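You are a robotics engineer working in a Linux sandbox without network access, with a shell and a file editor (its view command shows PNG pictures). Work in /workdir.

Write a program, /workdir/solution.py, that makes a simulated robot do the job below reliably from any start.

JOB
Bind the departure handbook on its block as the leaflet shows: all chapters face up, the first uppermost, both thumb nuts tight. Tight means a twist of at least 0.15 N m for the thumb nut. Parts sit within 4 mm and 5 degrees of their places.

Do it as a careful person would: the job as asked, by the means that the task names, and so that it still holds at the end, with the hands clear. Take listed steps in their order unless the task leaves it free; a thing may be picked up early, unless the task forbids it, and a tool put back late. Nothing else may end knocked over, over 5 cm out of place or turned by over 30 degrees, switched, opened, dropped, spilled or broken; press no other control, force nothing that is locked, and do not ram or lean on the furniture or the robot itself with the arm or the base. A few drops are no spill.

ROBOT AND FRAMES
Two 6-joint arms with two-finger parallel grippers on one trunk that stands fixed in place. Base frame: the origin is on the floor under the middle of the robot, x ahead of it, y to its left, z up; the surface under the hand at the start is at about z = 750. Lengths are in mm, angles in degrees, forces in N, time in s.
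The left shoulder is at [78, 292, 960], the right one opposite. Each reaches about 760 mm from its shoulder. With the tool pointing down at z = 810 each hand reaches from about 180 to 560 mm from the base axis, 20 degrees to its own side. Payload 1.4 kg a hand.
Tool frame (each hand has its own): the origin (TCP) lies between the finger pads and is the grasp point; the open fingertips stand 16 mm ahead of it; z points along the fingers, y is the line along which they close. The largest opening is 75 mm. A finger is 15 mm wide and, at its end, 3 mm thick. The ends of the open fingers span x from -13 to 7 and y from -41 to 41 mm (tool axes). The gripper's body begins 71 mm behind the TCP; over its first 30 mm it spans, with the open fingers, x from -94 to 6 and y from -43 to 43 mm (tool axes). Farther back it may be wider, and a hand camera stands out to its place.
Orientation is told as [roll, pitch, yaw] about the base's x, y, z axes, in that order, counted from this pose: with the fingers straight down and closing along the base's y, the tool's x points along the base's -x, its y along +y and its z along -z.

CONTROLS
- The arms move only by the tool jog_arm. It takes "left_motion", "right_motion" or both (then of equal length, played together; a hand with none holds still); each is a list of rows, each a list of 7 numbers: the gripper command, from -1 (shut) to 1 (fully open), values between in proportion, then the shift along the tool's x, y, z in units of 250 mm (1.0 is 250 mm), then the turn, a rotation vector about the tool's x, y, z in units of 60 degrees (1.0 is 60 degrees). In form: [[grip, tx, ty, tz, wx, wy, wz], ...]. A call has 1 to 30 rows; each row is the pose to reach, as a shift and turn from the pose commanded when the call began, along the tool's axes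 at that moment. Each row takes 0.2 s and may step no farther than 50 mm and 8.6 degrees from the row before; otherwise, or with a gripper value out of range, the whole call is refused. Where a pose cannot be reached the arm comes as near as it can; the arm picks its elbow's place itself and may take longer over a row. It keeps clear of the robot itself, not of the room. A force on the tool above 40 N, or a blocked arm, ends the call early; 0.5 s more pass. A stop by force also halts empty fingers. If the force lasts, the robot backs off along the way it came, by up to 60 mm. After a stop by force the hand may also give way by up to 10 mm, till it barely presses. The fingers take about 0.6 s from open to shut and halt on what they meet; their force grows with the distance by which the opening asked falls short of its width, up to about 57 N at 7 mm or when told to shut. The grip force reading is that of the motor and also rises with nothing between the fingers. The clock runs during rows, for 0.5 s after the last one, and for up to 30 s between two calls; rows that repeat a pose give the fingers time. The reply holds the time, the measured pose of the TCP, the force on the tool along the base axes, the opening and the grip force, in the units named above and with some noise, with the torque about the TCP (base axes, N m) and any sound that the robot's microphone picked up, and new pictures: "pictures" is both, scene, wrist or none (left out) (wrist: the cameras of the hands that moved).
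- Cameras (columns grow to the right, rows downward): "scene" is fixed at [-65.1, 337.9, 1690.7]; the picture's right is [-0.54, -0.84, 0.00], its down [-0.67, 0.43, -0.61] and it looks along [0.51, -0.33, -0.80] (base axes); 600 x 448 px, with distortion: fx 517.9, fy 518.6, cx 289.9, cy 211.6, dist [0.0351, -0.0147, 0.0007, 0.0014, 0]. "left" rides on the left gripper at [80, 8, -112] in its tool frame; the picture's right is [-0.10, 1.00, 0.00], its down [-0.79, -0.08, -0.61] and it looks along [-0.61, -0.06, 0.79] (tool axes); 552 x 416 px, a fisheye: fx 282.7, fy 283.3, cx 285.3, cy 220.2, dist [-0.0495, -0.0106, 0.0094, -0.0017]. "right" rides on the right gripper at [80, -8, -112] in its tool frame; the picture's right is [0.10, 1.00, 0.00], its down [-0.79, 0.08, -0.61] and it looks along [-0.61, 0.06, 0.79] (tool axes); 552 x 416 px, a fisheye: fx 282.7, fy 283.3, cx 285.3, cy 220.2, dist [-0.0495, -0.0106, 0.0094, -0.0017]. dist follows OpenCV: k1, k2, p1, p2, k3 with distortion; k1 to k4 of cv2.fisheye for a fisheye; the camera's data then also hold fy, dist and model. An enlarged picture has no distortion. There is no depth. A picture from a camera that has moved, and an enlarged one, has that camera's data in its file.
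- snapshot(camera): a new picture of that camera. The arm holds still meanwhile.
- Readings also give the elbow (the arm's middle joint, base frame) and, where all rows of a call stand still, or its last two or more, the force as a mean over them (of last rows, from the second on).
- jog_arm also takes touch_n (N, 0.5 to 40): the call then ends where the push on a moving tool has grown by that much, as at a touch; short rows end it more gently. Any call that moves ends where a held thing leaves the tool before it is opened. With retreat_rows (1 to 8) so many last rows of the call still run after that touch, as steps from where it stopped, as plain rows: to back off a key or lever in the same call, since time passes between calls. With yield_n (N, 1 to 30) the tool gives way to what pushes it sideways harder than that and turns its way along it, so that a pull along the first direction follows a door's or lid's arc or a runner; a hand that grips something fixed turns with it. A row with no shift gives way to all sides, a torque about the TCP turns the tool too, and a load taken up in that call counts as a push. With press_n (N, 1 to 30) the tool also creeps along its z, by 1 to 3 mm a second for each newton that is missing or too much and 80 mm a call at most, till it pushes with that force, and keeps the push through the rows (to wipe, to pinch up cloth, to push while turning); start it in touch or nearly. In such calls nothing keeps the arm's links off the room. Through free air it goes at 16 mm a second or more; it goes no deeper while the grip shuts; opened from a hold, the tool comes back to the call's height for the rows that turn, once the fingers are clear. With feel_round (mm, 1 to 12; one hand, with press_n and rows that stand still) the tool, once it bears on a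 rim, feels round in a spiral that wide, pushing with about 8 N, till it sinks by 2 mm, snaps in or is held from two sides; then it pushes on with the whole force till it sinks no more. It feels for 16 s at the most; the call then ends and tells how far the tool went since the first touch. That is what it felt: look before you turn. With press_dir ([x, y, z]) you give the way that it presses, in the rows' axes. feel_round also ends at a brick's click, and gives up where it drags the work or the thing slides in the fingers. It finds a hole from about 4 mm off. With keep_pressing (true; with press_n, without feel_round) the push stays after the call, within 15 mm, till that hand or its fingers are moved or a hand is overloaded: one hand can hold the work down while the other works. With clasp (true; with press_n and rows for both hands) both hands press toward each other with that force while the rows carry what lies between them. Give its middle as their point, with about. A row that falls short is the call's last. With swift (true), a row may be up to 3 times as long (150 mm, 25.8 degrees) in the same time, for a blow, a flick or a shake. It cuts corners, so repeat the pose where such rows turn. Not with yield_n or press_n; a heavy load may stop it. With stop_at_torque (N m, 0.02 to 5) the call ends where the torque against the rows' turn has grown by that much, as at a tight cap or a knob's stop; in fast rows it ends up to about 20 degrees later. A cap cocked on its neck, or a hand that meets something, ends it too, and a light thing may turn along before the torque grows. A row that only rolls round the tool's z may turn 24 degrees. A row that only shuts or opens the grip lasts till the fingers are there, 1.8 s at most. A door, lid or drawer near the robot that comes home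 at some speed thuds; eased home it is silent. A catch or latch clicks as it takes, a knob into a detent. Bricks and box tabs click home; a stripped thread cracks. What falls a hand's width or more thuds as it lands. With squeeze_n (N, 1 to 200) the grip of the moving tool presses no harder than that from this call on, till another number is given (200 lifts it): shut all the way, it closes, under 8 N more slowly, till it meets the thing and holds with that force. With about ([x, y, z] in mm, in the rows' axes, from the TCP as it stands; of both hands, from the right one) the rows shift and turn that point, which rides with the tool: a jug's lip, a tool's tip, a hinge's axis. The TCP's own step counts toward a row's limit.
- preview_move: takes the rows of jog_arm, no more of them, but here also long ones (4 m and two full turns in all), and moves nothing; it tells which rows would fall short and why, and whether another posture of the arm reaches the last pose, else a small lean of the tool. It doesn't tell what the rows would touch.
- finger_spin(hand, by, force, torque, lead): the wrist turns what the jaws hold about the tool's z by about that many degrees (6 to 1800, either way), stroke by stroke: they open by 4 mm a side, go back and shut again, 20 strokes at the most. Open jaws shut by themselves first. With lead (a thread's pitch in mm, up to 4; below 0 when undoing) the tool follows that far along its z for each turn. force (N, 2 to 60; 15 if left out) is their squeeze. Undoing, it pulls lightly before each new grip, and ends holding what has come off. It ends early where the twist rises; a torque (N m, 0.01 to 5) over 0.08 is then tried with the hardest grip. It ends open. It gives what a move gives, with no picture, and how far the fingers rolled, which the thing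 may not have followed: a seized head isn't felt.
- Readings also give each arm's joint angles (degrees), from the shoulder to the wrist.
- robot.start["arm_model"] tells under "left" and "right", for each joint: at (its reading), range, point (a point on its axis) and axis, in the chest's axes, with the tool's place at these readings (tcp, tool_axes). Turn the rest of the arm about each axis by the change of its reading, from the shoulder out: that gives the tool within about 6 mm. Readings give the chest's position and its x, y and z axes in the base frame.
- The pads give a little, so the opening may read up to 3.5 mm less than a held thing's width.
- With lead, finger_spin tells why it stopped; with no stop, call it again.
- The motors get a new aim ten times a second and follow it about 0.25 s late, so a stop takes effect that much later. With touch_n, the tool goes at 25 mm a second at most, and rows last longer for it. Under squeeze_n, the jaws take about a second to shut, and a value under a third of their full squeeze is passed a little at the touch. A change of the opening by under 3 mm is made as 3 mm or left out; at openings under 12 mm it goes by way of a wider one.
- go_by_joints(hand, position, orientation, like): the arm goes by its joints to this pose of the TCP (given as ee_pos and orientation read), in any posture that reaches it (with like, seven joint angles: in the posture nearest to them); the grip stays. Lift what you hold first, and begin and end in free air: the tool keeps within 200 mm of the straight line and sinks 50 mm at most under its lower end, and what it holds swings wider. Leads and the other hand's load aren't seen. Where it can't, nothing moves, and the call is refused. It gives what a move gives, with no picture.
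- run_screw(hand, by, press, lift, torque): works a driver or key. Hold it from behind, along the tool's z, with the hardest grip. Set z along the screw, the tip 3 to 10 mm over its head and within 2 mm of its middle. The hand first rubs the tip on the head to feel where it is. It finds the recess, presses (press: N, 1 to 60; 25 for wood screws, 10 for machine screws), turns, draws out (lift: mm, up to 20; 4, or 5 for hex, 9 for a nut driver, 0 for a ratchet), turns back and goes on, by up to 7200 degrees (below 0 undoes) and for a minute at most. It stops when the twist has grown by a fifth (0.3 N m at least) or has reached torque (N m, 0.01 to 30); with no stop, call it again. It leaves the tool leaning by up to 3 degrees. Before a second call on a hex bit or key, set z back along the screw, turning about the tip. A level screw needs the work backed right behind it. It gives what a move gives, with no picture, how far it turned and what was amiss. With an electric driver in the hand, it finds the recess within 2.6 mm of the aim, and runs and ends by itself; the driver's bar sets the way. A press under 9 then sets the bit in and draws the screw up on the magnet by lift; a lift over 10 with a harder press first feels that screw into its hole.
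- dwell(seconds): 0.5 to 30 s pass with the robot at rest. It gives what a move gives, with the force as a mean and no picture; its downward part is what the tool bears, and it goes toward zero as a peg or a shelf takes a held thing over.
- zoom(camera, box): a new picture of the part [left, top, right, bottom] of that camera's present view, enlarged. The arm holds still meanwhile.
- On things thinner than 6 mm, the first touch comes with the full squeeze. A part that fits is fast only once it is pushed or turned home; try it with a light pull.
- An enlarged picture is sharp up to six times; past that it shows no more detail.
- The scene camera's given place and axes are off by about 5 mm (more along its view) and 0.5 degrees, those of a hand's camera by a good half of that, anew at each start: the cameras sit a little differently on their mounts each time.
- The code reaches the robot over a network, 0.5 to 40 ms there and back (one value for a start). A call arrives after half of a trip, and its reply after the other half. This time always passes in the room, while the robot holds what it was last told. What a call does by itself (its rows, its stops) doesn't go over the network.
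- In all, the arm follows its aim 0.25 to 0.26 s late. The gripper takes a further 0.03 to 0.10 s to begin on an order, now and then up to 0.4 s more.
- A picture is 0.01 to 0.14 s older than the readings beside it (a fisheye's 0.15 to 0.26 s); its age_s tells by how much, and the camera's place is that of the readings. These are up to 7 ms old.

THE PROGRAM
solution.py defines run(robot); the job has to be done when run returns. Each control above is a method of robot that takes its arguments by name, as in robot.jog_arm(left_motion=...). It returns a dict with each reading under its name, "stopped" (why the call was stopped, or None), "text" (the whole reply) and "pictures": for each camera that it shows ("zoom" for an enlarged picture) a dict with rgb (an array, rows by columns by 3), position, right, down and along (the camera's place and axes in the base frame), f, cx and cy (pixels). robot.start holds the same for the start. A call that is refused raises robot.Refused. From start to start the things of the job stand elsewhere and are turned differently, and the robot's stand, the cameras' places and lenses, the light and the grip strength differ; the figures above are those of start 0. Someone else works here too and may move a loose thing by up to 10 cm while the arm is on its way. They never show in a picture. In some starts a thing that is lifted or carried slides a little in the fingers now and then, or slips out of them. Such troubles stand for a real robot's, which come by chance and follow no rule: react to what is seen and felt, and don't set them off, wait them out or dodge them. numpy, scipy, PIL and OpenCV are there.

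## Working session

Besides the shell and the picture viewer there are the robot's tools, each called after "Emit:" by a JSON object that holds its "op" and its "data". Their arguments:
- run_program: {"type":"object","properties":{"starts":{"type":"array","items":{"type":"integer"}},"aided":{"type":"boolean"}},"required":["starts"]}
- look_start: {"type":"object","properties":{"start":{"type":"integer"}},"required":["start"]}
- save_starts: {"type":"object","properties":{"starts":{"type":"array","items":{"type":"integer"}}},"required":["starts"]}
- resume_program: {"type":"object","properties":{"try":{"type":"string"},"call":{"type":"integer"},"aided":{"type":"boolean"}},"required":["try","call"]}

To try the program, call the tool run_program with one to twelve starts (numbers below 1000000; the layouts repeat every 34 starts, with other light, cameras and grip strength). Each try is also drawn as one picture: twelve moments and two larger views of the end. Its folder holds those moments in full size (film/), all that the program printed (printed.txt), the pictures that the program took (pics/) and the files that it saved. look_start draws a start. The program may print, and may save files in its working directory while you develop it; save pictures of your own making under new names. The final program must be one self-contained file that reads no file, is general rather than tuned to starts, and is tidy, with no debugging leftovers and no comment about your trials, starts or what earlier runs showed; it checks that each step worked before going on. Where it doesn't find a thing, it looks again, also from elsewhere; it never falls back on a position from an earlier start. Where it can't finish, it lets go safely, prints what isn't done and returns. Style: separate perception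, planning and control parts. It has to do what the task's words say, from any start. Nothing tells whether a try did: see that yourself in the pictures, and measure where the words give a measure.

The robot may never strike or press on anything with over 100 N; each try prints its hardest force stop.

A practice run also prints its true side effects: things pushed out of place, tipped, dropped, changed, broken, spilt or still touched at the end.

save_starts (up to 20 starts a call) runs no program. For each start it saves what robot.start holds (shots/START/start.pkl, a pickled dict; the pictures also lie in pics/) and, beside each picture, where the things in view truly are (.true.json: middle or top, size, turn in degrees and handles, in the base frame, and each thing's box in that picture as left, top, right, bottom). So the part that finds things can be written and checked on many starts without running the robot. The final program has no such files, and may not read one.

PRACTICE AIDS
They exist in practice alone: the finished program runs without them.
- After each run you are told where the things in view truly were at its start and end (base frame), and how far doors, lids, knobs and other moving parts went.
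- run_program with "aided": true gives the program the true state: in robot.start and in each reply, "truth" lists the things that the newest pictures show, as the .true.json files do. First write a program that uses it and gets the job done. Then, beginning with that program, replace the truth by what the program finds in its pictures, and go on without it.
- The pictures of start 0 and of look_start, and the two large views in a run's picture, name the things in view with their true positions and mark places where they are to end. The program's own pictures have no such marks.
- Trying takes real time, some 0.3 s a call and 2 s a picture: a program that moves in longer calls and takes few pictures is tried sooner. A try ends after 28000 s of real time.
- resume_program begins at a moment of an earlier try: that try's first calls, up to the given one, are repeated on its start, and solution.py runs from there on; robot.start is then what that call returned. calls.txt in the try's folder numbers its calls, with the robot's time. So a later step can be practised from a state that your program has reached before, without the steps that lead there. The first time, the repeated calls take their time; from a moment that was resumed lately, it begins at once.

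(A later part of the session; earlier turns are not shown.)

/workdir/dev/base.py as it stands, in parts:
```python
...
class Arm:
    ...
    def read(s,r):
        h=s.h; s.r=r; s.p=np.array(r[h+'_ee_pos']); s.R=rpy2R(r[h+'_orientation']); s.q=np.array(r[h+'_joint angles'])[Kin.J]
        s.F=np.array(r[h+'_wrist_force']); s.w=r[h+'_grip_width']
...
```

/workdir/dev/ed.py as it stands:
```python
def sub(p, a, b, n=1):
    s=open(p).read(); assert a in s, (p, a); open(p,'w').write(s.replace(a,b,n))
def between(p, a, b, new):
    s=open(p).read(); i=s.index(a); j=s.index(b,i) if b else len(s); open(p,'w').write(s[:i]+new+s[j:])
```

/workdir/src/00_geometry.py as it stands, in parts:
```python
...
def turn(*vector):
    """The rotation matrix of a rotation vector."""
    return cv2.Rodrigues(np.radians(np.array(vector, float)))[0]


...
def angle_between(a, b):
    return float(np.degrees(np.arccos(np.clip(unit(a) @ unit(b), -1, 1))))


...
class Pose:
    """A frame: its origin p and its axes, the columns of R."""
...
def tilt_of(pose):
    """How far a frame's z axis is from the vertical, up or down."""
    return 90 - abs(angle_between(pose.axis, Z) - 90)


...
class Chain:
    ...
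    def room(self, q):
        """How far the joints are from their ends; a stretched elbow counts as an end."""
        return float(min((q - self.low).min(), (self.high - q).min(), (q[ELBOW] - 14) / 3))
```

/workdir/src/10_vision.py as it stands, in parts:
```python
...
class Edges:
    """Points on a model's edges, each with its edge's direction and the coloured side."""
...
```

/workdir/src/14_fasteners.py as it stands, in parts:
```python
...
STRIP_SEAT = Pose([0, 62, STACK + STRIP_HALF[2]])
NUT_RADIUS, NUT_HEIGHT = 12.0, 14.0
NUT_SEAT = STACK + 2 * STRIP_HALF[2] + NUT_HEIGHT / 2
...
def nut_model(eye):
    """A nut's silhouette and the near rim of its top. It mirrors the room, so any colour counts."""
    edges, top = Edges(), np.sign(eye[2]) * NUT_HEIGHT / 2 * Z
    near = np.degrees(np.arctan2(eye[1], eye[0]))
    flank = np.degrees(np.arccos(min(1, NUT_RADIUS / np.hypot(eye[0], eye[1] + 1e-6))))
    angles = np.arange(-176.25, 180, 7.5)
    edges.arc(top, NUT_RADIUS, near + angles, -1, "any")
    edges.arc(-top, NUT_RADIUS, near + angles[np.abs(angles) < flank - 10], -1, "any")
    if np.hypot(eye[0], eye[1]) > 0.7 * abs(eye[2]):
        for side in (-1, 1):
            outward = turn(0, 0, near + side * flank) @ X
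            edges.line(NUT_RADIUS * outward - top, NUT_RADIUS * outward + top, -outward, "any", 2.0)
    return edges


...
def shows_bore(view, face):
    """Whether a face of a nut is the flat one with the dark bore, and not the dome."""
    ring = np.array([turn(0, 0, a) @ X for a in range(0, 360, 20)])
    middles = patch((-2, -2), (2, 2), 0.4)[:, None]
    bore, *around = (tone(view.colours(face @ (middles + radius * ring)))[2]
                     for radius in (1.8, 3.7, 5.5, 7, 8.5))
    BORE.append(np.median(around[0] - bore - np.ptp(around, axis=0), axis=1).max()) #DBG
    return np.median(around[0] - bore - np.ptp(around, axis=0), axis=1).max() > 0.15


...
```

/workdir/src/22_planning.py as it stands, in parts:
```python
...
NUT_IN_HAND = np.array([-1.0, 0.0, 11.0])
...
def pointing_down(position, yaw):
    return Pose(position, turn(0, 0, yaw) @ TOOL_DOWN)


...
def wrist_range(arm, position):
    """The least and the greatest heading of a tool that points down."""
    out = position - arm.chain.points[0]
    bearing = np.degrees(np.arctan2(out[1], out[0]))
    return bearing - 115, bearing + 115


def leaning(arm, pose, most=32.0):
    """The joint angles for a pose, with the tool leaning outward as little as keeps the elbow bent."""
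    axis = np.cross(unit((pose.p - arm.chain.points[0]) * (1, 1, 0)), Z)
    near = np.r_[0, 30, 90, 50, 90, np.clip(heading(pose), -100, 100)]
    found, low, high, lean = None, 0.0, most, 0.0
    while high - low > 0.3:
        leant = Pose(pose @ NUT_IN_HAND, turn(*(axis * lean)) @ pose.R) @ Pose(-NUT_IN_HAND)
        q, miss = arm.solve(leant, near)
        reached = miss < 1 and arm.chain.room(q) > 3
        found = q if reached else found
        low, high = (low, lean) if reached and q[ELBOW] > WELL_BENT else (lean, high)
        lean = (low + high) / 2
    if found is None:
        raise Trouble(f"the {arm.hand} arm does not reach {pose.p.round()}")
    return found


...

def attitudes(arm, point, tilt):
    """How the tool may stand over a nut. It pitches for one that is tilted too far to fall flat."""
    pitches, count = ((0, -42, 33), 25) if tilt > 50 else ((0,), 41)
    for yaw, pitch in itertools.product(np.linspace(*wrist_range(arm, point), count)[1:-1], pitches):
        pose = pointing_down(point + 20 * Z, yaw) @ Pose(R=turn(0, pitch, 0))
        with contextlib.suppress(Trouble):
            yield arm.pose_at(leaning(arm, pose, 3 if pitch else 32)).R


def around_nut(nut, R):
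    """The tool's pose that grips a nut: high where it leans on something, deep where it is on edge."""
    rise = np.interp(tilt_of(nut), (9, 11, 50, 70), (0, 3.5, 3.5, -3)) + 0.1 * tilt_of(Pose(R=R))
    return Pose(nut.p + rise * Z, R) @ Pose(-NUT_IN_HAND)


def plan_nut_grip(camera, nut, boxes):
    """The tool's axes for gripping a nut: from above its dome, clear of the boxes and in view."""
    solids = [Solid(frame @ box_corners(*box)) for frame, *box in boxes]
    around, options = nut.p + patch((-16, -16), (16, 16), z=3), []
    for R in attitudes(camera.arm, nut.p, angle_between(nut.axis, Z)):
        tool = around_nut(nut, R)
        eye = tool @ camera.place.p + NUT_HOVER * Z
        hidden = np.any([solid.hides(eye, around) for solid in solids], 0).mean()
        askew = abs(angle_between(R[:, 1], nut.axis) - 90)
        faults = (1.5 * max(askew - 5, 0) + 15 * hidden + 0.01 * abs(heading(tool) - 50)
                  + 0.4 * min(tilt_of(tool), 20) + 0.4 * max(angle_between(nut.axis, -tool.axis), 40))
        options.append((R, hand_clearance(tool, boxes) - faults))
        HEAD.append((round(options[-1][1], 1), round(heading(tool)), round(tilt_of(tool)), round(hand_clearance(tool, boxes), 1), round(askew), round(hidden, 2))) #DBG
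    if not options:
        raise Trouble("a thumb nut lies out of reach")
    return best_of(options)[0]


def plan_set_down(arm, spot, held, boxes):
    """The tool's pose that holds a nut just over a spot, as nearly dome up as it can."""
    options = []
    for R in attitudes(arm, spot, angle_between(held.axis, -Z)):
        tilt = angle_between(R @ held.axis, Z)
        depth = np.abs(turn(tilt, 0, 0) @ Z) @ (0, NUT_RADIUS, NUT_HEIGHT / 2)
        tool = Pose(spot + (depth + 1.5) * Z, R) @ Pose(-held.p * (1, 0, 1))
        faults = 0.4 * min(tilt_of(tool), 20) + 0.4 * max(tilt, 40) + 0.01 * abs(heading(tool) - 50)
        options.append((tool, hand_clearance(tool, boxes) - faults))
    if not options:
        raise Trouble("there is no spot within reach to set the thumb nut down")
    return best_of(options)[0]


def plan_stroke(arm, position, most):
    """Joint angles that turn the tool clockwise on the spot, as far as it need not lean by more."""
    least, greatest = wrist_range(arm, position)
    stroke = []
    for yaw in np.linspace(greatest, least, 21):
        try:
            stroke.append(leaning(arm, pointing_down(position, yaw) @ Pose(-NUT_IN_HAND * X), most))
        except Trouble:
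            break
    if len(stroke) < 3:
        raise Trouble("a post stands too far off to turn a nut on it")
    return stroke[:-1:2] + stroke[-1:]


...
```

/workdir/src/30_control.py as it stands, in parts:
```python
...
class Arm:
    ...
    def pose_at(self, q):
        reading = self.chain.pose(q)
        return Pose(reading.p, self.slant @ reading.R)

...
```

```bash
cd /workdir && cat src/00_geometry.py src/30_control.py src/40_job.py
```

```text
"""Binds the departure handbook: chapters, front cover, clamping strip and two thumb nuts.

Lengths are in mm and angles in degrees. The arms' readings are several degrees off, so each
hand measures its work with a camera and moves by the difference that it sees.
"""
import collections
import contextlib
import copy
import itertools
from functools import partial

import cv2
import numpy as np
from scipy.spatial import ConvexHull
from scipy.spatial.transform import Rotation

# ======================================================================================
# Geometry
# ======================================================================================

X, Y, Z = np.eye(3)


def unit(v):
    v = np.asarray(v, float)
    return v / (np.linalg.norm(v, axis=-1, keepdims=True) + 1e-12)


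def turn(*vector):
    """The rotation matrix of a rotation vector."""
    return cv2.Rodrigues(np.radians(np.array(vector, float)))[0]


def turn_of(matrix):
    """The rotation vector of a rotation matrix."""
    return np.degrees(Rotation.from_matrix(matrix).as_rotvec())


def angle_between(a, b):
    return float(np.degrees(np.arccos(np.clip(unit(a) @ unit(b), -1, 1))))


def turn_onto(a, b):
    """The shortest rotation that takes direction a to direction b."""
    return turn(*(unit(np.cross(a, b)) * angle_between(a, b)))


class Pose:
    """A frame: its origin p and its axes, the columns of R."""

    def __init__(self, p=(0, 0, 0), R=None):
        self.p = np.array(p, float)
        self.R = np.eye(3) if R is None else np.array(R, float)

    def __matmul__(self, other):
        if isinstance(other, Pose):
            return Pose(self.p + self.R @ other.p, self.R @ other.R)
        return np.asarray(other, float) @ self.R.T + self.p

    @property
    def inv(self):
        return Pose(-self.R.T @ self.p, self.R.T)

    @property
    def axis(self):
        return self.R[:, 2]

    @property
    def yaw(self):
        return float(np.degrees(np.arctan2(self.R[1, 0], self.R[0, 0])))

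    def shifted(self, shift):
        return Pose(self.p + shift, self.R)

    def way_to(self, other):
        """The shift and the rotation vector that lead to another pose."""
        return other.p - self.p, turn_of(other.R @ self.R.T)

    def toward(self, other, share):
        shift, rotation = self.way_to(other)
        return Pose(self.p + share * shift, turn(*(share * rotation)) @ self.R)

    def sits_at(self, place):
        """Whether it is within 4 mm and 5 degrees of a place."""
        return bool((np.linalg.norm(self.way_to(place), axis=1) < (4, 5)).all())


def tilt_of(pose):
    """How far a frame's z axis is from the vertical, up or down."""
    return 90 - abs(angle_between(pose.axis, Z) - 90)


TOOL_DOWN = np.diag([-1.0, 1.0, -1.0])


def tool_pose(reply, hand):
    angles = Rotation.from_euler("xyz", reply[hand + "_orientation"], degrees=True)
    return Pose(reply[hand + "_ee_pos"], angles.as_matrix() @ TOOL_DOWN)


SHOULDER, ELBOW, WRIST, ROLL = 1, 2, 3, 5


class Chain:
    """Forward and inverse kinematics of one arm."""

    JOINTS = [0, 1, 3, 4, 5, 6]
    WEIGHT = np.array([1, 1, 1, 3, 3, 3.0])

    def __init__(self, start, hand):
        model = start["arm_model"][hand]
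        chest = Pose(start["chest position"], np.array(start["chest axes"]).T)
        self.home = np.array(model["at"])[self.JOINTS]
        self.low, self.high = np.array(model["range"])[self.JOINTS].T
        self.points = chest @ np.array(model["point"])[self.JOINTS]
        self.axes = unit(np.array(model["axis"])[self.JOINTS] @ chest.R.T)
        axes = Rotation.from_matrix(chest.R @ np.array(model["tool_axes"]).T).as_matrix()
        self.tool = Pose(chest @ model["tcp"], axes)

    def links(self, q):
        """The tool's pose, and a point on each joint's axis with that axis."""
        frame, points, axes = Pose(), [], []
        for point, axis, angle in zip(self.points, self.axes, q - self.home):
            points.append(frame @ point)
            axes.append(frame.R @ axis)
            R = turn(*(axis * angle))
            frame = frame @ Pose(point - R @ point, R)
        return frame @ self.tool, np.array(points), np.array(axes)

    def pose(self, q):
        return self.links(q)[0]

    def solve(self, pose, near):
        """The joint angles for a tool pose, and by how much they miss it."""
        q = np.array(near, float)
        for _ in range(40):
            tool, points, axes = self.links(q)
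            error = np.concatenate(tool.way_to(pose)) * self.WEIGHT
            if np.abs(error).max() < 2e-3:
                break
            J = np.hstack([np.radians(np.cross(axes, tool.p - points)), axes]).T
            J = J * self.WEIGHT[:, None]
            step = np.linalg.solve(J.T @ J + 0.02 * np.eye(6), J.T @ error)
            step *= min(1.0, 15 / (np.abs(step).max() + 1e-9))
            q = np.clip(q + step, self.low, self.high)
        return q, float(np.linalg.norm(error))

    def room(self, q):
        """How far the joints are from their ends; a stretched elbow counts as an end."""
        return float(min((q - self.low).min(), (self.high - q).min(), (q[ELBOW] - 14) / 3))


# ======================================================================================
# Control
# ======================================================================================

class Trouble(Exception):
    """A step did not work."""


class Resisted(Trouble):
    """A turn has met the torque at which it was to stop."""


class Arm:
    """One arm, driven joint by joint, with its aims set ahead for friction and sag."""

    STIFFNESS = np.array([80, 80, 80, 10, 10, 10.0])        # N m / rad
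    FRICTION = np.array([0.35, 1.45, 1.0, 1.3, 0.85, 0.7])   # lag of a sliding joint
    SHORTEST = np.array([0.25, 0.4, 0.4, 0.4, 0.3, 0.3])     # jump of a joint that breaks free
    SCATTER = np.array([0.08, 0.12, 0.14, 0.16, 0.12, 0.2])  # of the place where it stops
    ROUGH = np.array([0.2, 0.3, 0.35, 0.5, 0.45, 0.6])
    FINE = np.array([0.1, 0.17, 0.2, 0.25, 0.2, 0.35])
    LONGEST_ROW = np.array([48.0, 8.3])
    WIDEST = 75.0
    NO_LOAD = (0.0, np.zeros(3))

    def __init__(self, robot, hand):
        self.robot, self.hand = robot, hand
        self.chain = Chain(robot.start, hand)
        self.opening = self.WIDEST
        self.load = self.NO_LOAD
        self.slant = np.eye(3)
        self.extra = np.zeros(6)
        self.lag = np.c_[np.zeros(6), self.FRICTION]
        self.lag_spread = np.tile(np.diag([0.3, 0.2]) ** 2, (6, 1, 1))
        self._read(robot.start)
        self.anchor()

    def _read(self, reply):
        self.reply = reply
        self.reading = tool_pose(reply, self.hand)
        self.width = reply[self.hand + "_grip_width"]
        self.force = np.array(reply[self.hand + "_wrist_force"])
        self.moment = np.array(reply[self.hand + "_moment"])
        coarse = np.array(reply[self.hand + "_joint angles"])[Chain.JOINTS]
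        self.q = self.chain.solve(self.reading, coarse)[0]

    @property
    def pose(self):
        return Pose(self.reading.p, self.slant @ self.reading.R)

    @property
    def holding(self):
        return self.opening == 0 and self.width > 1.5

    def pose_at(self, q):
        reading = self.chain.pose(q)
        return Pose(reading.p, self.slant @ reading.R)

    def solids(self):
        return [Solid(self.pose @ corners) for corners in hand_parts(self.width)]

    def level(self, seen):
        """Corrects the tool's tilt by a thing known to lie level. Returns that thing's pose."""
        tilt = turn_onto(seen.axis, Z)
        self.slant = tilt @ self.slant
        return Pose(self.reading.p, tilt) @ seen.shifted(-self.reading.p)

    def anchor(self):
        """Makes the commanded pose known, by commanding the present one absolutely."""
        self.aim = np.clip(self.q + self._rest_lead(self.q), self.chain.low + 1.5,
                           self.chain.high - 1.5)
        self.aim_pose = self.chain.pose(self.aim)
        angles = Rotation.from_matrix(self.aim_pose.R @ TOOL_DOWN).as_euler("xyz", degrees=True)
        try:
            self._read(self.robot.go_by_joints(
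                hand=self.hand, position=self.aim_pose.p.tolist(), orientation=angles.tolist(),
                like=np.insert(self.aim, 2, 0.0).tolist()))
        except self.robot.Refused as e: #DBG
            print("anchor refused", e) #DBG
            self.aim, self.aim_pose = self.q, self.reading #DBG
        except self.robot.Refused:
            self.aim, self.aim_pose = self.q, self.reading

    def wait(self, seconds=0.5):
        self._read(self.robot.dwell(seconds=seconds))

    def lead_for(self, q, force, at=(0, 0, 0)):
        """How far the aims must lead the joints for a point of the tool to exert a force."""
        tool, points, axes = self.chain.links(q)
        torque = np.cross(axes, tool @ at - points) @ np.asarray(force, float) / 1000
        return np.degrees(torque / self.STIFFNESS)

    def _rest_lead(self, q):
        weight, centre = self.load
        return self.lag[:, 0] + self.lead_for(q, weight * Z, centre)

    def aim_for(self, q, way=0.0):
        """The aim that brings the joints to q when they move the given way (-1 to 1 each)."""
        return q + self._rest_lead(q) + way * self.lag[:, 1]

    def _learn(self, way, travel=0.0):
        """Updates sag and friction (a Kalman filter) for the joints that have just slid."""
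        self.lag_spread += np.diag([0.05, 0.02]) ** 2 * (1 + min(travel, 60) / 2)
        surprise = self.aim - self.aim_for(self.q, way)
        for j in np.flatnonzero(way):
            h = np.array([1.0, way[j]])
            gain = self.lag_spread[j] @ h / (h @ self.lag_spread[j] @ h + 0.12 ** 2)
            self.lag[j] += gain * np.clip(surprise[j], -0.8, 0.8)
            self.lag_spread[j] -= np.outer(gain, h @ self.lag_spread[j])
        self.lag[:, 0] = np.clip(self.lag[:, 0], -2, 2)
        self.lag[:, 1] = np.clip(self.lag[:, 1], 0.4 * self.FRICTION, 1.7 * self.FRICTION)

    def _rows(self, aims, swift):
        """The aims within the joints' ranges, with more put in where a row would be too long."""
        rows = [self.aim]
        for aim in np.clip(aims, self.chain.low + 0.2, self.chain.high - 0.2):
            way = np.linalg.norm(self.chain.pose(rows[-1]).way_to(self.chain.pose(aim)), axis=1)
            parts = int((way / self.LONGEST_ROW / (3 if swift else 1)).max()) + 1
            rows.extend(np.linspace(rows[-1], aim, parts + 1)[1:])
        return rows[1:]

    def play(self, aims, **options):
        """Runs through joint aims, one a row."""
        aims = self._rows(aims, options.get("swift"))
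        for first in range(0, len(aims), 30):
            part = aims[first:first + 30]
            poses = [self.chain.pose(aim) for aim in part]
            grip = 2 * self.opening / self.WIDEST - 1
            steps = [self.aim_pose.inv @ pose for pose in poses]
            rows = [np.r_[grip, s.p / 250, turn_of(s.R) / 60].tolist() for s in steps]
            try:
                self._read(self.robot.jog_arm(**{self.hand + "_motion": rows}, **options))
                why = self.reply["stopped"] or "out of reach" * ("out of reach" in self.reply["text"])
            except self.robot.Refused as refusal:
                why = str(refusal)
            self.aim, self.aim_pose = part[-1], poses[-1]
            odd_lines(self.reply) #DBG
            PLAYS.append((self.hand, np.array(part), self.q, len(KEPT))) #DBG
            if why:
                self.wait()
                self.load = self.load if self.holding else self.NO_LOAD
                self.anchor()
                kind = Resisted if "torque grew" in why else Trouble
                raise kind(f"the {self.hand} arm was stopped: {why}")

    def follow(self, path, learn=True, **options):
        """Moves along joint angles, one set a row, and comes to rest."""
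        steps = np.diff([self.q] + list(path), axis=0)
        ways = np.clip(steps / 0.04, -1, 1)
        aims = [self.aim_for(q, 0.9 * way) for q, way in zip(path, ways)]
        travel, self.extra = np.abs(path[-1] - self.q).max(), np.zeros(6)
        self.play(aims + aims[-1:] * 2, **options)
        if learn:
            sliding = (np.abs(steps[-3:].sum(0)) > 0.5) & (np.abs(ways[-1]) == 1)
            self._learn(ways[-1] * sliding, travel)

    def swing(self, path, **options):
        """Follows long rows, with shorter ones to begin and to end."""
        path = [self.q, *path]
        self.follow([(2 * path[0] + path[1]) / 3, *path[1:-1], (path[-2] + 3 * path[-1]) / 4, path[-1]],
                    swift=True, **options)

    def solve(self, pose, near=None):
        return self.chain.solve(Pose(pose.p, self.slant.T @ pose.R), self.q if near is None else near)

    def joints_for(self, pose, near=None):
        q, miss = self.solve(pose, near)
        if miss > 2:
            raise Trouble(f"the {self.hand} arm does not reach {pose.p.round()}")
        return q

    def path_through(self, goals, step, swing):
        """Rows through goals: a pose is reached in a straight line, joint angles by the joints."""
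        path = [self.q]
        for goal in goals:
            start = path[-1]
            here = self.pose_at(start)
            if isinstance(goal, Pose):
                shift, rotation = here.way_to(goal)
                rows = max(np.linalg.norm(shift) / step, np.linalg.norm(rotation) / swing)
                for share in np.linspace(0, 1, int(rows) + 2)[1:]:
                    path.append(self.joints_for(here.toward(goal, share), path[-1]))
            else:
                poses = [self.chain.pose(q) for q in np.linspace(start, goal, 9)]
                ways = np.array([a.way_to(b) for a, b in zip(poses, poses[1:])])
                rows = 8 * (np.linalg.norm(ways, axis=2) / [step, swing]).max()
                path.extend(np.linspace(start, goal, int(rows) + 2)[1:])
        return path[1:]

    def move(self, *goals, step=25.0, swing=5.0, **options):
        """Moves through goals, by at most step and swing a row, easing in and out."""
        path = [self.q] + self.path_through(goals, step, swing)
        path.insert(1, path[0] + 0.3 * (path[1] - path[0]))
        path.insert(-1, path[-1] + 0.3 * (path[-2] - path[-1]))
        self.follow(path[1:], **options)

    def nudge(self, change):
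        """Slides some joints by a little, and leaves the others stuck where they are.

        A joint cannot slide by less than one jump, so for a shorter way it takes a run-up.
        One that stays stuck gets more push the next time.
        """
        before, way = self.q, np.sign(change)
        short = (way != 0) & (np.abs(change) < self.SHORTEST)
        self.extra *= self.extra * way >= 0
        end = self.aim_for(before + np.clip(change, -3, 3) + np.abs(way) * self.extra, way)
        start = self.aim_for(before - short * way * (self.SHORTEST + 0.15), -way * short)
        run_up = [(self.aim + start) / 2] + [start] * 2 if short.any() else []
        self.play(run_up + [end + s * (start - end) for s in (0.5, 0.2, 0, 0, 0)])
        slid = (way * (self.q - before) > 0.15) | short
        self._learn(way * slid)
        self.extra = np.where(slid, 0, self.extra + 0.15 * way)

    def settle(self, goal, tolerance=ROUGH, tries=4):
        """Nudges each joint that is off its goal."""
        goal = self.joints_for(goal) if isinstance(goal, Pose) else goal
        for _ in range(tries):
            change = (goal - self.q) * (np.abs(goal - self.q) > tolerance)
            if not change.any():
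                break
            self.nudge(change)

    def jacobian(self, point):
        """How a point of the tool shifts, and the tool turns, for one degree of each joint."""
        _, points, axes = self.chain.links(self.q)
        return np.hstack([np.radians(np.cross(axes, self.pose @ point - points)), axes]).T

    def trim(self, goal, point, tolerance, tries=8):
        """Brings a point of the tool to its place at a goal, with as few joints as will do.

        The tolerance is given along and about the base's axes.
        """
        subsets = np.array(list(itertools.product((0, 1), repeat=6)))[1:]
        for _ in range(tries):
            error = np.r_[goal @ point - self.pose @ point, self.pose.way_to(goal)[1]] / tolerance
            if np.abs(error).max() < 1:
                break
            J = self.jacobian(point) / np.reshape(tolerance, (6, 1))
            changes = np.array([np.linalg.pinv(J * subset) @ error * subset for subset in subsets])
            cost = (((changes @ J.T - error) ** 2).sum(1)
                    + 0.25 * (subsets * (self.SCATTER + 0.1 * np.abs(changes)) ** 2) @ (J ** 2).sum(0))
            aims = self.aim_for(self.q, np.sign(changes)) + changes
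            cost += 1e3 * np.array([self.chain.room(aim) < 0.5 for aim in np.where(subsets, aims, self.q)])
            q0 = self.q #DBG
            self.nudge(changes[cost.argmin()])
            dbg("   trim", (error * tolerance).round(1), changes[cost.argmin()], self.q - q0, level=2) #DBG

    def relax(self):
        """Takes the strain off the joints, so that none of them creeps."""
        self.play([self.aim_for(self.q)] * 2)

    def set_opening(self, opening, **options):
        self.opening, self.load = opening, self.NO_LOAD
        self.play([self.aim_for(self.q)] * 4, **options)


# ======================================================================================
# The job
# ======================================================================================

TRIES = 5
Step = collections.namedtuple("Step", "name worker act check", defaults=[None])


def plan_job(stacker, clamper):
    def hand_over():
        stacker.finish()
        clamper.cover = stacker.book @ place_of(FRONT)

    steps = [Step("find the sorter and the book", stacker, stacker.survey, stacker.sees_posts)]
    steps += [Step(f"put on the {sheet.name}", stacker, partial(stacker.put_on, sheet),
                   partial(stacker.lies_in_place, sheet)) for sheet in SHEETS]
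    steps += [Step("take the right hand away", stacker, hand_over),
              Step("put on the clamping strip", clamper, clamper.put_on_strip, clamper.strip_lies_in_place)]
    steps += [Step(f"screw on the {name} thumb nut", clamper, partial(clamper.put_on_nut, post),
                   partial(clamper.nut_sits_tight, post)) for post, name in enumerate(("near", "far"))]
    return steps + [Step("try both thumb nuts again", clamper, clamper.retighten)]


def carry_out(step):
    """Tries a step till its check passes. Returns whether it did."""
    dbg("=====", step.name, step.worker.arm.reply["time_s"], round(time.time() - T0)) #DBG
    for attempt in range(TRIES):
        try:
            if attempt:
                step.worker.recover()
                if step.check and step.check():
                    return True
            step.act()
            if not step.check or step.check():
                return True
            raise Trouble("the result does not look right")
        except Trouble as trouble:
            print(f"Could not {step.name} at try {attempt + 1}: {trouble}")
            dbg("TROUBLE", trouble) #DBG
    return False


def run(robot):
    left, right = (Camera(robot, Arm(robot, hand)) for hand in ("left", "right"))
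    stacker, clamper = Stacker(left, right), Clamper(left)
    steps = plan_job(stacker, clamper)
    steps = HOOK(robot, stacker, clamper, steps) #DBG
    undone = list(itertools.dropwhile(carry_out, steps))
    for worker in (stacker, clamper):
        try:
            worker.finish()
        except Trouble as trouble:
            print(f"Could not park the {worker.arm.hand} hand: {trouble}")
    print("Not done: " + "; ".join(step.name for step in undone) if undone else "The handbook is bound.")
```

```bash
cd /workdir && cat src/20_planning.py src/34_stack.py; cat dev/flip.py dev/flipsum.sh; cat dev/dbg.py; cat dev/fake.py dev/ed.py
```

```text
# ======================================================================================
# Planning
# ======================================================================================

SIDEWAYS = np.array([40, 50, 100, -60, 70, 85.0])    # the right arm's posture with a level sheet


def first_within_reach(arm, poses, near=None, room=3.0):
    """The joint angles for the first pose that the arm reaches with room to spare."""
    for pose in poses:
        q, miss = arm.solve(pose, near)
        if miss < 1 and arm.chain.room(q) > room:
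            return q
    raise Trouble(f"the {arm.hand} arm does not reach far enough")


def plan_view(camera, target, offset, R):
    """A camera's place relative to a target, leaning back toward the robot as far as it must."""
    poses = (Pose(target, turn(0, -lean, 0)) @ Pose(offset, R) @ Pose(-camera.place.p)
             for lean in (0, 5, 10, 15, -5, 20, -10, 25, 30, -15, 35, 40))
    return first_within_reach(camera.arm, poses, camera.arm.chain.home)


def plan_slot_view(camera, sorter, sheet, aside):
    """Where the right camera looks along a standing sheet."""
    return plan_view(camera, sorter @ (slot_pose(sheet).p * Y), sorter.R @ (-185, aside, 150),
                     sorter.R @ turn(0, -24, 0) @ TOOL_DOWN)


def plan_rise(arm, level=990.0):
    """The pose straight above the tool's, as near to a level as the arm reaches."""
    for rise in np.arange(level - arm.pose.p[2], 0, -15):
        if arm.solve(arm.pose.shifted(rise * Z))[1] < 0.1:
            return arm.pose.shifted(rise * Z)
    return arm.pose


def plan_rest(arm):
    """High up in front of its shoulder, clear of the work and of the other arm."""
    outward = 25 * np.sign(arm.chain.points[0][1])
    return np.array([outward, 5, 90, 80, 90, outward])


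def plan_station(camera, book):
    """Where the left camera watches the posts, with the whole sheet above the fingers in view."""
    return plan_view(camera, book @ (0, 62, POST_HEIGHT), book.R @ (0, 48, 216),
                     book.R @ turn(-33, 0, 0) @ turn(0, 0, 90) @ TOOL_DOWN)


def sheet_over_posts(book, sheet, height, pitch=8.0):
    """A held sheet whose holes' lower rims are at a height over the tips of the posts.

    It goes on spine first, which keeps the wrist and the lower finger high.
    """
    pitch = np.interp(height, (-15, 0), (max(pitch, 12), pitch))
    return (book @ Pose([0, 62, POST_HEIGHT + height], turn(-pitch, 0, 0))
            @ Pose([0, -62, sheet.thickness / 2]))


def release_height(sheet):
    return place_of(sheet).p[2] + 5 - POST_HEIGHT


def way_out(tool, book):
    """Draws the fingers straight back from a threaded sheet; the wrist swings up past the sorter."""
    stages = (((-12, -6, -2), 10, 6), ((-14, -28, 2), 21, 12), ((-14, -48, 14), 30, 15))
    return [Pose(tool.p + book.R @ shift, turn(-pitch, 0, 0) @ turn(0, 0, -yaw) @ tool.R)
            for shift, pitch, yaw in stages]


def forearm_clearance(arm, q, sorter, standing):
    """The gap between the forearm and the sheets that stand in the sorter."""
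    if not standing:
        return 999.0
    _, points, axes = arm.chain.links(q)
    wrist = points[4] + axes[4] * ((points[5] - points[4]) @ axes[4])
    centres = sorter.inv @ np.vstack([np.linspace(points[2], points[3], 5), wrist])
    high = np.array([HALF_LENGTH, max(slot_pose(sheet).p[1] for sheet in standing) + 3, 6])
    gaps = np.linalg.norm(centres - np.clip(centres, (-HALF_LENGTH, -108, -150), high), axis=1)
    return float((gaps - (58, 42, 36, 40, 47, 40)).min())


def plan_sheet_grasp(arm, sheet, book, sorter):
    """The tool's pose on a sheet's fore-edge, slanted so that the forearm passes the sorter."""
    book, standing = Pose(book.p), list(waiting(sheet))[1:]
    highest, lowest = (sheet_over_posts(book, sheet, height) for height in (0, release_height(sheet)))
    options = []
    for slant, along in itertools.product(range(30, 56, 5), (10, 0, -10)):
        grasp = Pose([along, -62, 0], turn(0, 0, -slant) @ turn(90, 0, 0) @ TOOL_DOWN)
        tools = [highest @ grasp, lowest @ grasp, *way_out(lowest @ grasp, book)]
        joints, misses = zip(*(arm.chain.solve(tool, SIDEWAYS) for tool in tools))
        room = min(arm.chain.room(q) for q in joints) - max(misses)
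        gap = min(forearm_clearance(arm, q, sorter, standing) for q in joints)
        score = min(gap, 35) + 8 * min(room, 3.5) - 0.25 * abs(along) - 0.3 * abs(slant - 40)
        options.append((grasp, score))
    return best_of(options)[0]


class Guide:
    """Steers a held thing by the other hand's camera, to which the readings are tied by a bias."""

    def __init__(self, arm):
        self.arm, self.grasp = arm, Pose()
        self.shift, self.rotation, self.tied = np.zeros(3), np.zeros(3), False

    def tool_for(self, thing):
        tool = thing @ self.grasp
        return Pose(tool.p + self.shift, self.arm.slant @ turn(*self.rotation) @ tool.R)

    def expected(self):
        reading = self.arm.reading
        return Pose(reading.p - self.shift, turn(*-self.rotation) @ reading.R) @ self.grasp.inv

    def saw(self, thing):
        """Learns from where the thing is seen; a big surprise means that it slid in the fingers."""
        surprise = thing.inv @ self.expected()
        if self.tied and (np.hypot(*surprise.p[:2]) > 25 or abs(surprise.yaw) > 8):
            self.grasp = Pose(surprise.p * (1, 1, 0), turn(0, 0, surprise.yaw)) @ self.grasp
        self.shift, self.rotation = (thing @ self.grasp).way_to(self.arm.reading)
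        self.tied = True


def locate(eye, lookouts, find, name):
    """Looks for a thing that stands level, from one place after another."""
    eye.arm.opening = Arm.WIDEST
    for target, height, pitch in lookouts:
        eye.arm.move(plan_view(eye, target, height * Z, turn(0, -pitch, 0) @ TOOL_DOWN))
        tag("locate") #DBG
        pose, support = find(eye.look() if eye.calibrated else eye.calibrate())
        dbg(name, ps(pose), support) #DBG
        if support > 0.55:
            return eye.arm.level(pose)
    raise Trouble(f"the {name} is not found")


class Stacker:
    """Threads the sheets onto the posts: the right hand carries, the left hand's camera guides."""

    BOOK_LOOKOUTS = [((x, y, 800), 300, 5) for x, y in ((300, 270), (330, 120), (380, 340), (240, 190))]
    SORTER_LOOKOUTS = [((x, y, 900), 220, 10) for x, y in ((270, -250), (300, -130), (300, -400))]
    AIMS = np.array([[0.2, -0.4, 0], [0.2, -1.1, 0], [0.9, -0.3, 0], [-0.5, -0.3, 0], [0.2, 0.4, 0]])

    def __init__(self, watcher, eye):
        self.watcher, self.eye, self.arm = watcher, eye, eye.arm
        self.guide = Guide(self.arm)
        self.book = self.sorter = None
        self.tops = [None]    # the sheets that may lie uppermost on the book

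    def survey(self):
        for arm in (self.watcher.arm, self.arm):
            if arm.pose.p[2] < 990:
                arm.move(Pose([*arm.pose.p[:2], 1000], turn(0, -10, 0) @ TOOL_DOWN))
        self.find_sorter(SHEETS[0])
        self.watch_book()

    def find_sorter(self, sheet):
        self.sorter = locate(self.eye, self.SORTER_LOOKOUTS,
                             lambda view: find_sorter(view, waiting(sheet), (460, -250)), "sorter")

    def watch_book(self):
        """Finds the book and brings the left hand's camera over its posts."""
        eye, arm = self.watcher, self.watcher.arm
        book = locate(eye, self.BOOK_LOOKOUTS, lambda view: find_book(view, self.tops, (460, 170)), "book")
        arm.move(plan_station(eye, book))
        arm.relax()
        tag("station") #DBG
        book, support = find_book(eye.look(), self.tops, book.p, (40, 40))
        dbg("book", ps(book), support) #DBG
        if support < 0.5:
            raise Trouble("the book is not where it was seen")
        self.book = arm.level(book)

    def sees_posts(self):
        if not self.book:
            return False
        tag("posts") #DBG
        book, score = find_posts(self.watcher.close_up(self.book @ TIPS, 16), self.book)
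        note(book=book) #DBG
        dbg("posts", ps(self.book.inv @ book), score) #DBG
        if score > 0.55:
            self.book = book
        return score > 0.55

    def see_standing(self, sheet):
        """Measures the sorter anew. Returns how the waiting sheets stand in it."""
        stances = waiting(sheet)
        for aside in (-8, -70, 50):
            self.arm.move(plan_slot_view(self.eye, self.sorter, sheet, aside), step=35, swing=7)
            tag("rlook") #DBG
            view = self.eye.look()
            sorter, support = fit_edges(view, sorter_model(stances), self.sorter, (16, 10, 6, 3),
                                        (8, 8, 5, 1, 1.5, 2))
            sorter = sorter if support > 0.5 else self.sorter
            stance, own_support = find_stance(view, sheet, sorter)
            note(S=sorter, k=SHEETS.index(sheet), stance=stance) #DBG
            dbg("sorter", ps(sorter), support, ps(slot_pose(sheet).inv @ stance), own_support) #DBG
            if own_support > 0.45:
                self.sorter = self.arm.level(sorter)
                return {**stances, sheet: stance}
        self.sorter = None
        raise Trouble(f"the {sheet.name} is not seen in the sorter")

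    def take_sheet(self, sheet):
        arm = self.arm
        if not self.sorter:
            self.find_sorter(sheet)
        grasp = self.guide.grasp = plan_sheet_grasp(arm, sheet, self.book, self.sorter)
        arm.opening = 20
        stances = self.see_standing(sheet)
        above = self.sorter @ stances[sheet] @ grasp.shifted(-52 * Y)
        arm.move(above)
        arm.settle(above, tries=2)
        tag("rpre") #DBG
        sorter, support = fit_edges(self.eye.look(), sorter_model(stances), self.sorter,
                                    (16, 10, 6, 3), (3, 4, 3, 0.5, 0.7, 1))
        note(S=sorter, k=SHEETS.index(sheet), stance=stances[sheet]) #DBG
        dbg("rpre", ps(self.sorter.inv @ sorter), support) #DBG
        if support < 0.3:
            raise Trouble(f"the {sheet.name} is not where it was seen")
        hold = sorter @ stances[sheet] @ grasp
        arm.move(hold, step=12)
        arm.trim(hold, np.zeros(3), (3, 1.5, 3, 1, 1.5, 1), 3)
        arm.set_opening(0)
        dbg("shut", arm.width, arm.force) #DBG
        if not 1.5 < arm.width < 5:
            arm.set_opening(20)
            raise Trouble(f"the fingers missed the {sheet.name}")
        arm.load = (SHEET_WEIGHT, grasp.inv.p)
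        arm.move((sorter @ slot_pose(sheet) @ grasp).shifted(180 * Z), step=16)

    def see_held(self, sheet):
        """The middle between the held sheet's holes, on its lower face, relative to the tips."""
        seen, support = find_face(self.watcher.look(), sheet, self.guide.expected())
        note(S=seen, k=SHEETS.index(sheet), book=self.book, q=self.arm.q, grasp=self.guide.grasp) #DBG
        if support < 0.6:
            raise Trouble(f"the {sheet.name} is not seen in the hand")
        self.guide.saw(seen)
        holes = (self.book.inv @ seen @ Pose([0, 62, -sheet.thickness / 2])).shifted(-TIPS.mean(0))
        dbg(TAG[0], self.arm.reply["time_s"], ps(holes), support, "bias", self.guide.shift.round(1), self.guide.rotation.round(1)) #DBG
        return holes

    def tool_over_posts(self, sheet, height, shift=(0, 0, 0)):
        """The tool's pose for a sheet over the posts, steep enough for the wrist to keep some room."""
        for pitch in np.arange(8, 16, 0.5):
            tool = self.guide.tool_for(sheet_over_posts(self.book, sheet, height, pitch).shifted(shift))
            if (self.arm.solve(tool, SIDEWAYS)[0] - self.arm.chain.low)[WRIST] > 5.5:
                break
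        return tool

    def carry_to_posts(self, sheet):
        stages = ((150, -130), (90, -45), (38 if self.guide.tied else 55, -24))
        self.arm.move(*(self.tool_over_posts(sheet, height, y * Y) for height, y in stages), step=15, swing=4)
        tag("hover") #DBG
        self.see_held(sheet)
        if not self.sees_posts():
            raise Trouble("the posts are not where they were seen")

    def thread(self, sheet):
        """Aligns the holes over the tips and dips the sheet by the wrist, till it sinks onto them."""
        arm, point = self.arm, self.guide.grasp.inv @ HOLES.mean(0)
        rate = arm.jacobian(point)[:3, WRIST]
        slope, wrist = rate / rate[2] * (1, 1, 0), np.eye(6)[WRIST] / rate[2]
        aims = itertools.cycle(self.AIMS)
        aim = next(aims)
        arm.move(self.tool_over_posts(sheet, 18), self.tool_over_posts(sheet, 6, aim + 7.5 * slope), step=6, swing=2)
        for attempt in range(24):
            tag("align") #DBG
            holes = self.see_held(sheet)
            landing = holes @ (HOLES * X) - HOLES * X - (holes.p[2] + 1.5) * slope - aim
            miss = np.linalg.norm(landing[:, :2], axis=1).max()
            dbg('   miss', landing[:, :2].ravel().round(1)) #DBG
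            goal = self.tool_over_posts(sheet, 5, aim + 6.5 * slope)
            if miss > 10:
                arm.move(goal.shifted(3 * Z), step=5, swing=2)
            elif not 1.5 - 0.2 * attempt < holes.p[2] < 10 or miss > 1.0 + 0.03 * attempt:
                arm.trim(goal, point, (0.45, 0.45, 2, 2, 1.2, 0.5), 1)
            else:
                arm.follow(np.linspace(arm.q, arm.q - (holes.p[2] + 13) * wrist, 8)[1:], learn=False)
                tag("down") #DBG
                holes = self.see_held(sheet)
                if holes.p[2] < -3:
                    return holes.p[2]
                arm.nudge((5 - holes.p[2]) * wrist)
                aim = next(aims)
        raise Trouble(f"the {sheet.name} does not go onto the posts")

    def release(self):
        arm = self.arm
        arm.set_opening(16)
        arm.move(*way_out(arm.pose, self.book), step=8, swing=3)
        arm.move(plan_rise(arm), step=35)

    def put_on(self, sheet):
        if not self.arm.holding:
            self.take_sheet(sheet)
        self.tops = [self.tops[0], sheet]
        self.carry_to_posts(sheet)
        height = min(release_height(sheet), self.thread(sheet) - 1)
        self.arm.move(self.tool_over_posts(sheet, height), step=4, learn=False)
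        self.release()

    def lies_in_place(self, sheet):
        tag("check") #DBG
        view = self.watcher.look()
        if self.sees_posts():
            place = self.book @ place_of(sheet)
            seen, support = fit_edges(view, face_model(sheet), place, (8, 5, 3, 3), (4, 4, 1.5, 0.5, 0.5, 2))
            dbg("lies", ps(place.inv @ seen), support) #DBG
            if support > 0.55 and seen.sits_at(place):
                self.tops = [sheet]
        return self.tops == [sheet]

    def recover(self):
        """Lifts the right hand clear and makes sure of the book's place."""
        if not self.arm.holding:
            self.arm.set_opening(20)
        self.arm.move(plan_rise(self.arm), step=12)
        self.watcher.look()
        if self.book and not self.sees_posts():
            self.watch_book()

    def finish(self):
        """Parks the right hand; a sheet that it still holds is laid on the book first."""
        if self.arm.holding:
            self.arm.move(self.tool_over_posts(FRONT, 30, -20 * Y), self.tool_over_posts(FRONT, -8, -20 * Y), step=8)
            self.release()
        self.arm.opening = Arm.WIDEST
        self.arm.move(plan_rise(self.arm), plan_rest(self.arm), step=35, swing=7)


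# turns a nut onto its side and over (by pretending it is the other way up), then rights it
def HOOK(robot, S, C, steps):
    global shows_bore
    arm=C.arm;real=shows_bore
    S.watch_book();C.cover=S.book@place_of(FRONT)
    def nuts(): return [(t['centre'],t['tilt']) for t in truth(robot.snapshot(camera='left'),'nut')]
    try:
        C.take_strip();C.travel((C.book@Pose([0,0,8])@C.strip_grasp));C.let_go()
    except Trouble as t: dbg('TROUBLE',t);C.recover()
    last=[None]
    def once():
        try:
            view=C.search(lambda v:v,'x')
            sp=spot_nuts(view.behind(book_boxes(C.book)),Pose([*(view.pose.p[:2]+(50,0)),TABLE+11]),(170,200))
            s=sp[0] if last[0] is None else min(sp,key=lambda s:np.linalg.norm(s.p-last[0]))
            nut,sup=find_nut(C.eye.close_up(s.p,40),s,4.0);note(S=nut);dbg('loose',nut.p,angle_between(nut.axis,Z),BORE[-1:],sup)
            h=C.take_nut(nut);C.set_nut_down(h);last[0]=arm.pose.p-45*Z
        except Trouble as t: dbg('TROUBLE',t);C.recover()
        n=nuts();dbg('RESULT',n);return max([t for c,t in n]+[0])
    for target in (170,80):
        shows_bore=lambda *a: not real(*a)
        dbg('=== spoil')
        for k in range(5):
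            if once()>target:break
        shows_bore=real
        dbg('=== right')
        for k in range(5):
            if once()<50:break
    return []
for d in /workdir/runs/$1*; do echo "# $(basename $d)"; python3 - $d/log.txt <<'P'
import sys,re
o=''
for l in open(sys.argv[1]):
    n=re.findall(r'-?\d+\.?\d*',re.sub(r'float\d\d','',l))
    r=lambda i:str(round(float(n[i])))
    if l.startswith('==='):print(l.strip())
    elif l.startswith('loose'):o+=f'L{r(3)}/{n[-1]} '
    elif l.startswith('nut'):o+=f'[y{r(5)} p{r(6)}: {r(3)}/{n[4]} b{n[7][:4] if "bore []" not in l else "-"}] '
    elif l.startswith('shut'):o+='w'+n[0]+' '
    elif l.startswith('setdown'):o+=f'down y{r(3)} p{r(4)} t{r(5)} F{r(8)} '
    elif l.startswith(('TROUBLE','REPLY')):o+=l.strip()[:60]+' '
    elif l.startswith('RESULT'):print(o,'=>',n[3::4]);o=''
print(o)
P
done
import pickle, time
np.set_printoptions(precision=2, suppress=True, linewidth=220)
_LOG = open('log.txt', 'w')
def dbg(*a, level=1):
    print(' '.join(' '.join(str(round(float(x), 2)) if isinstance(x, (float, np.floating)) else str(x) for x in a).split()).replace('[ ', '['), file=_LOG, flush=True)
def odd_lines(r):
    for l in r['text'].split('\n'):
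        if not l.startswith(('time_s', 'left_', 'right_', 'chest', 'left joints allow', 'right joints allow')): dbg('  REPLY', r.get('time_s'), l)
def ps(P): return f"{P.p.round(1)} {turn_of(P.R).round(1)}"
def truth(r, name): return [t for t in r.get('truth', []) if name in t['name']]
KEPT = []
TAG = ['']
def keep(v): KEPT.append(dict(tag=TAG[0], rgb=np.clip(v.rgb + .5, 0, 255).astype(np.uint8), p=v.pose.p, R=v.pose.R, focal=v.focal, centre=v.centre, model=v.model, dist=v.dist, solids=[s.faces for s in v.solids], notes={}))
def note(**k): KEPT[-1]['notes'].update({a: (b.p, b.R) if isinstance(b, Pose) else b for a, b in k.items()})
PLAYS = []
def dump(): pickle.dump(KEPT, open('views.pkl', 'wb')); pickle.dump(PLAYS, open('plays.pkl', 'wb'))
def tag(t): TAG[0] = t
QUICK = 1e9
T0 = time.time()
def HOOK(robot, stacker, clamper, steps): return steps
_run = run
def run(robot):
    try: PRE(robot); _run(robot)
    finally: dump()
def PRE(robot): pass
exec(open('/workdir/dev/lib.py').read())
def things(n):
    d={}
    for c in ('scene','left','right'):
        j=json.load(open(f'/workdir/shots/{n}/pics/000_{c}.true.json'))
        for t in (j if isinstance(j,list) else j['things']): d[(t['name'],tuple(t['centre']))]=t
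    return list(d.values())
def named(n,name): return [t for t in things(n) if name in t['name']]
def fake_arm(n,hand='left'):
    a=Arm.__new__(Arm);a.hand=hand;a.chain=Chain(pickle.load(open(f'/workdir/shots/{n}/start.pkl','rb')),hand);a.slant=np.eye(3);a.q=a.chain.home.copy();a.reading=a.chain.pose(a.q);return a
def sub(p, a, b, n=1):
    s=open(p).read(); assert a in s, (p, a); open(p,'w').write(s.replace(a,b,n))
def between(p, a, b, new):
    s=open(p).read(); i=s.index(a); j=s.index(b,i) if b else len(s); open(p,'w').write(s[:i]+new+s[j:])
```

```bash
cd /workdir && cp -r src src_ctx6 && python3 - <<'E'
exec(open('dev/ed.py').read())
p='src/14_fasteners.py'
sub(p,'NUT_RADIUS, NUT_HEIGHT = 12.0, 14.0','NUT_RADIUS, NUT_HEIGHT, NUT_WALL = 12.35, 14.0, 13.2')
sub(p,'edges, top = Edges(), np.sign(eye[2]) * NUT_HEIGHT / 2 * Z','edges, top = Edges(), np.sign(eye[2]) * NUT_WALL / 2 * Z')
sub(p,'axis=1).max() > 0.15','axis=1).max() > 0.4')
p='src/22_planning.py'
sub(p,'def leaning(arm, pose, most=32.0):','def leaning(arm, pose, most=32.0, room=0.5):')
sub(p,'reached = miss < 1 and arm.chain.room(q) > 3\n','reached = miss < 1 and arm.chain.room(q) > room\n')
between(p,'def attitudes(','def around_nut','''def attitudes(arm, point, tilt, pitches):
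    """How the tool may stand over a nut. It pitches for one that is tilted too far to fall flat."""
    pitches, count = (pitches, 25) if tilt > 50 else ((0,), 41)
    for yaw, pitch in itertools.product(np.linspace(*wrist_range(arm, point), count)[1:-1], pitches):
        pose = pointing_down(point + 20 * Z, yaw) @ Pose(R=turn(0, pitch, 0))
        with contextlib.suppress(Trouble):
            yield arm.pose_at(leaning(arm, pose, 3 if pitch else 32, room=6)).R


''')
sub(p,'attitudes(camera.arm, nut.p, angle_between(nut.axis, Z))','attitudes(camera.arm, nut.p, angle_between(nut.axis, Z), (0, 33))')
sub(p,'attitudes(arm, spot, angle_between(held.axis, -Z))','attitudes(arm, spot, angle_between(held.axis, -Z), (0, 33, -42))')
sub(p,'spot + (depth + 1.5) * Z','spot + (depth + 1.5 + 0.03 * tilt_of(Pose(R=R))) * Z')
sub(p,'0.4 * min(tilt_of(tool), 20) + 0.4 * max(tilt, 40) + 0.01','0.4 * min(tilt_of(tool), 20) + max(tilt, 40) + 0.01')
sub(p,'@ Pose(-NUT_IN_HAND * X), most))','@ Pose(-NUT_IN_HAND * X), most, 3))')
E
grep -n "NUT_RADIUS" src/*.py; cat dev/t27.py; ls /tmp/B.pkl; ls shots | tr '\n' ' '; grep -c DOWN runs/035*/log.txt; ./build.sh dev/flip.py
```

```text
src/14_fasteners.py:27:NUT_RADIUS, NUT_HEIGHT, NUT_WALL = 12.35, 14.0, 13.2
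src/14_fasteners.py:78:    flank = np.degrees(np.arccos(min(1, NUT_RADIUS / np.hypot(eye[0], eye[1] + 1e-6))))
src/14_fasteners.py:80:    edges.arc(top, NUT_RADIUS, near + angles, -1, "any")
src/14_fasteners.py:81:    edges.arc(-top, NUT_RADIUS, near + angles[np.abs(angles) < flank - 10], -1, "any")
src/14_fasteners.py:85:            edges.line(NUT_RADIUS * outward - top, NUT_RADIUS * outward + top, -outward, "any", 2.0)
src/14_fasteners.py:93:    pattern = [(around[radius < NUT_RADIUS], "brass", 1.0),
src/14_fasteners.py:94:               (around[(radius > NUT_RADIUS + 3) & (radius < 22)], "brass", -1.0)]
src/22_planning.py:134:        depth = np.abs(turn(tilt, 0, 0) @ Z) @ (0, NUT_RADIUS, NUT_HEIGHT / 2)
exec(open('/workdir/dev/fake.py').read())
import re,os
B=[]
for d in sorted(glob.glob('runs/03[05]_*')):
    L=open(d+'/log.txt').read().split('\n')
    a=[l for l in L if l.startswith('align') and 'bias' in l]
    if not a:continue
    f=lambda s:np.array(re.findall(r'-?\d+\.?\d*',s),float)
    b=f(a[0].split('bias')[1]);bk=f([l for l in L if l.startswith('book')][1])
    n=int(d.split('start')[1])%34;c=named(n,'back cover')[0]['centre']
    B.append((b,bk[:3]-[c[0],c[1],813],bk[5]))
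    P=pickle.load(open(d+'/plays.pkl','rb'));Q=np.array([q for h,a,q,k in P if h=='right'])
    print(os.path.basename(d),n,c[:2],b,B[-1][1].round(),bk[5],'minJ4',Q[:,3].min().round(1))
pickle.dump(B,open('/tmp/B.pkl','wb'))
for n in range(34):
    c=named(n,'back cover')[0]['centre']
    if c[1]>130:continue
    a=fake_arm(n,'right');s=named(n,'sorter')[0];sorter=Pose([*s['centre'][:2],904],turn(0,0,s['yaw']+90));out=[]
    for b,db,yaw in B:
        book=Pose(np.array([c[0],c[1],813])+db,turn(0,0,yaw));g=Guide(a);g.shift,g.rotation=b[:3],b[3:]
        g.grasp=plan_sheet_grasp(a,SHEETS[0],book,sorter)
        r=[a.solve(g.tool_for(sheet_over_posts(book,SHEETS[0],h)),SIDEWAYS) for h in (5,release_height(SHEETS[0]))]
        out.append((min(q[3] for q,m in r),max(m for q,m in r)))
    out=np.array(out);print(n,c[:2],'J4',np.percentile(out[:,0],[0,20,50,100]).round(1),'miss>2:',(out[:,1]>2).sum(),'<-84.7',(out[:,0]<-84.7).sum(),'of',len(B),ps(g.grasp))
/tmp/B.pkl
0 1 10 11 12 13 14 15 16 17 18 19 2 20 21 22 23 24 25 26 27 28 29 3 30 31 32 33 4 5 6 7 8 9 runs/035_start100/log.txt:3
runs/035_start39/log.txt:3
runs/035_start51/log.txt:3
runs/035_start53/log.txt:3
runs/035_start58/log.txt:0
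runs/035_start60/log.txt:2
runs/035_start64/log.txt:3
runs/035_start79/log.txt:3
runs/035_start83/log.txt:3
runs/035_start88/log.txt:3
runs/035_start89/log.txt:3
runs/035_start99/log.txt:5
2043 solution.py
```

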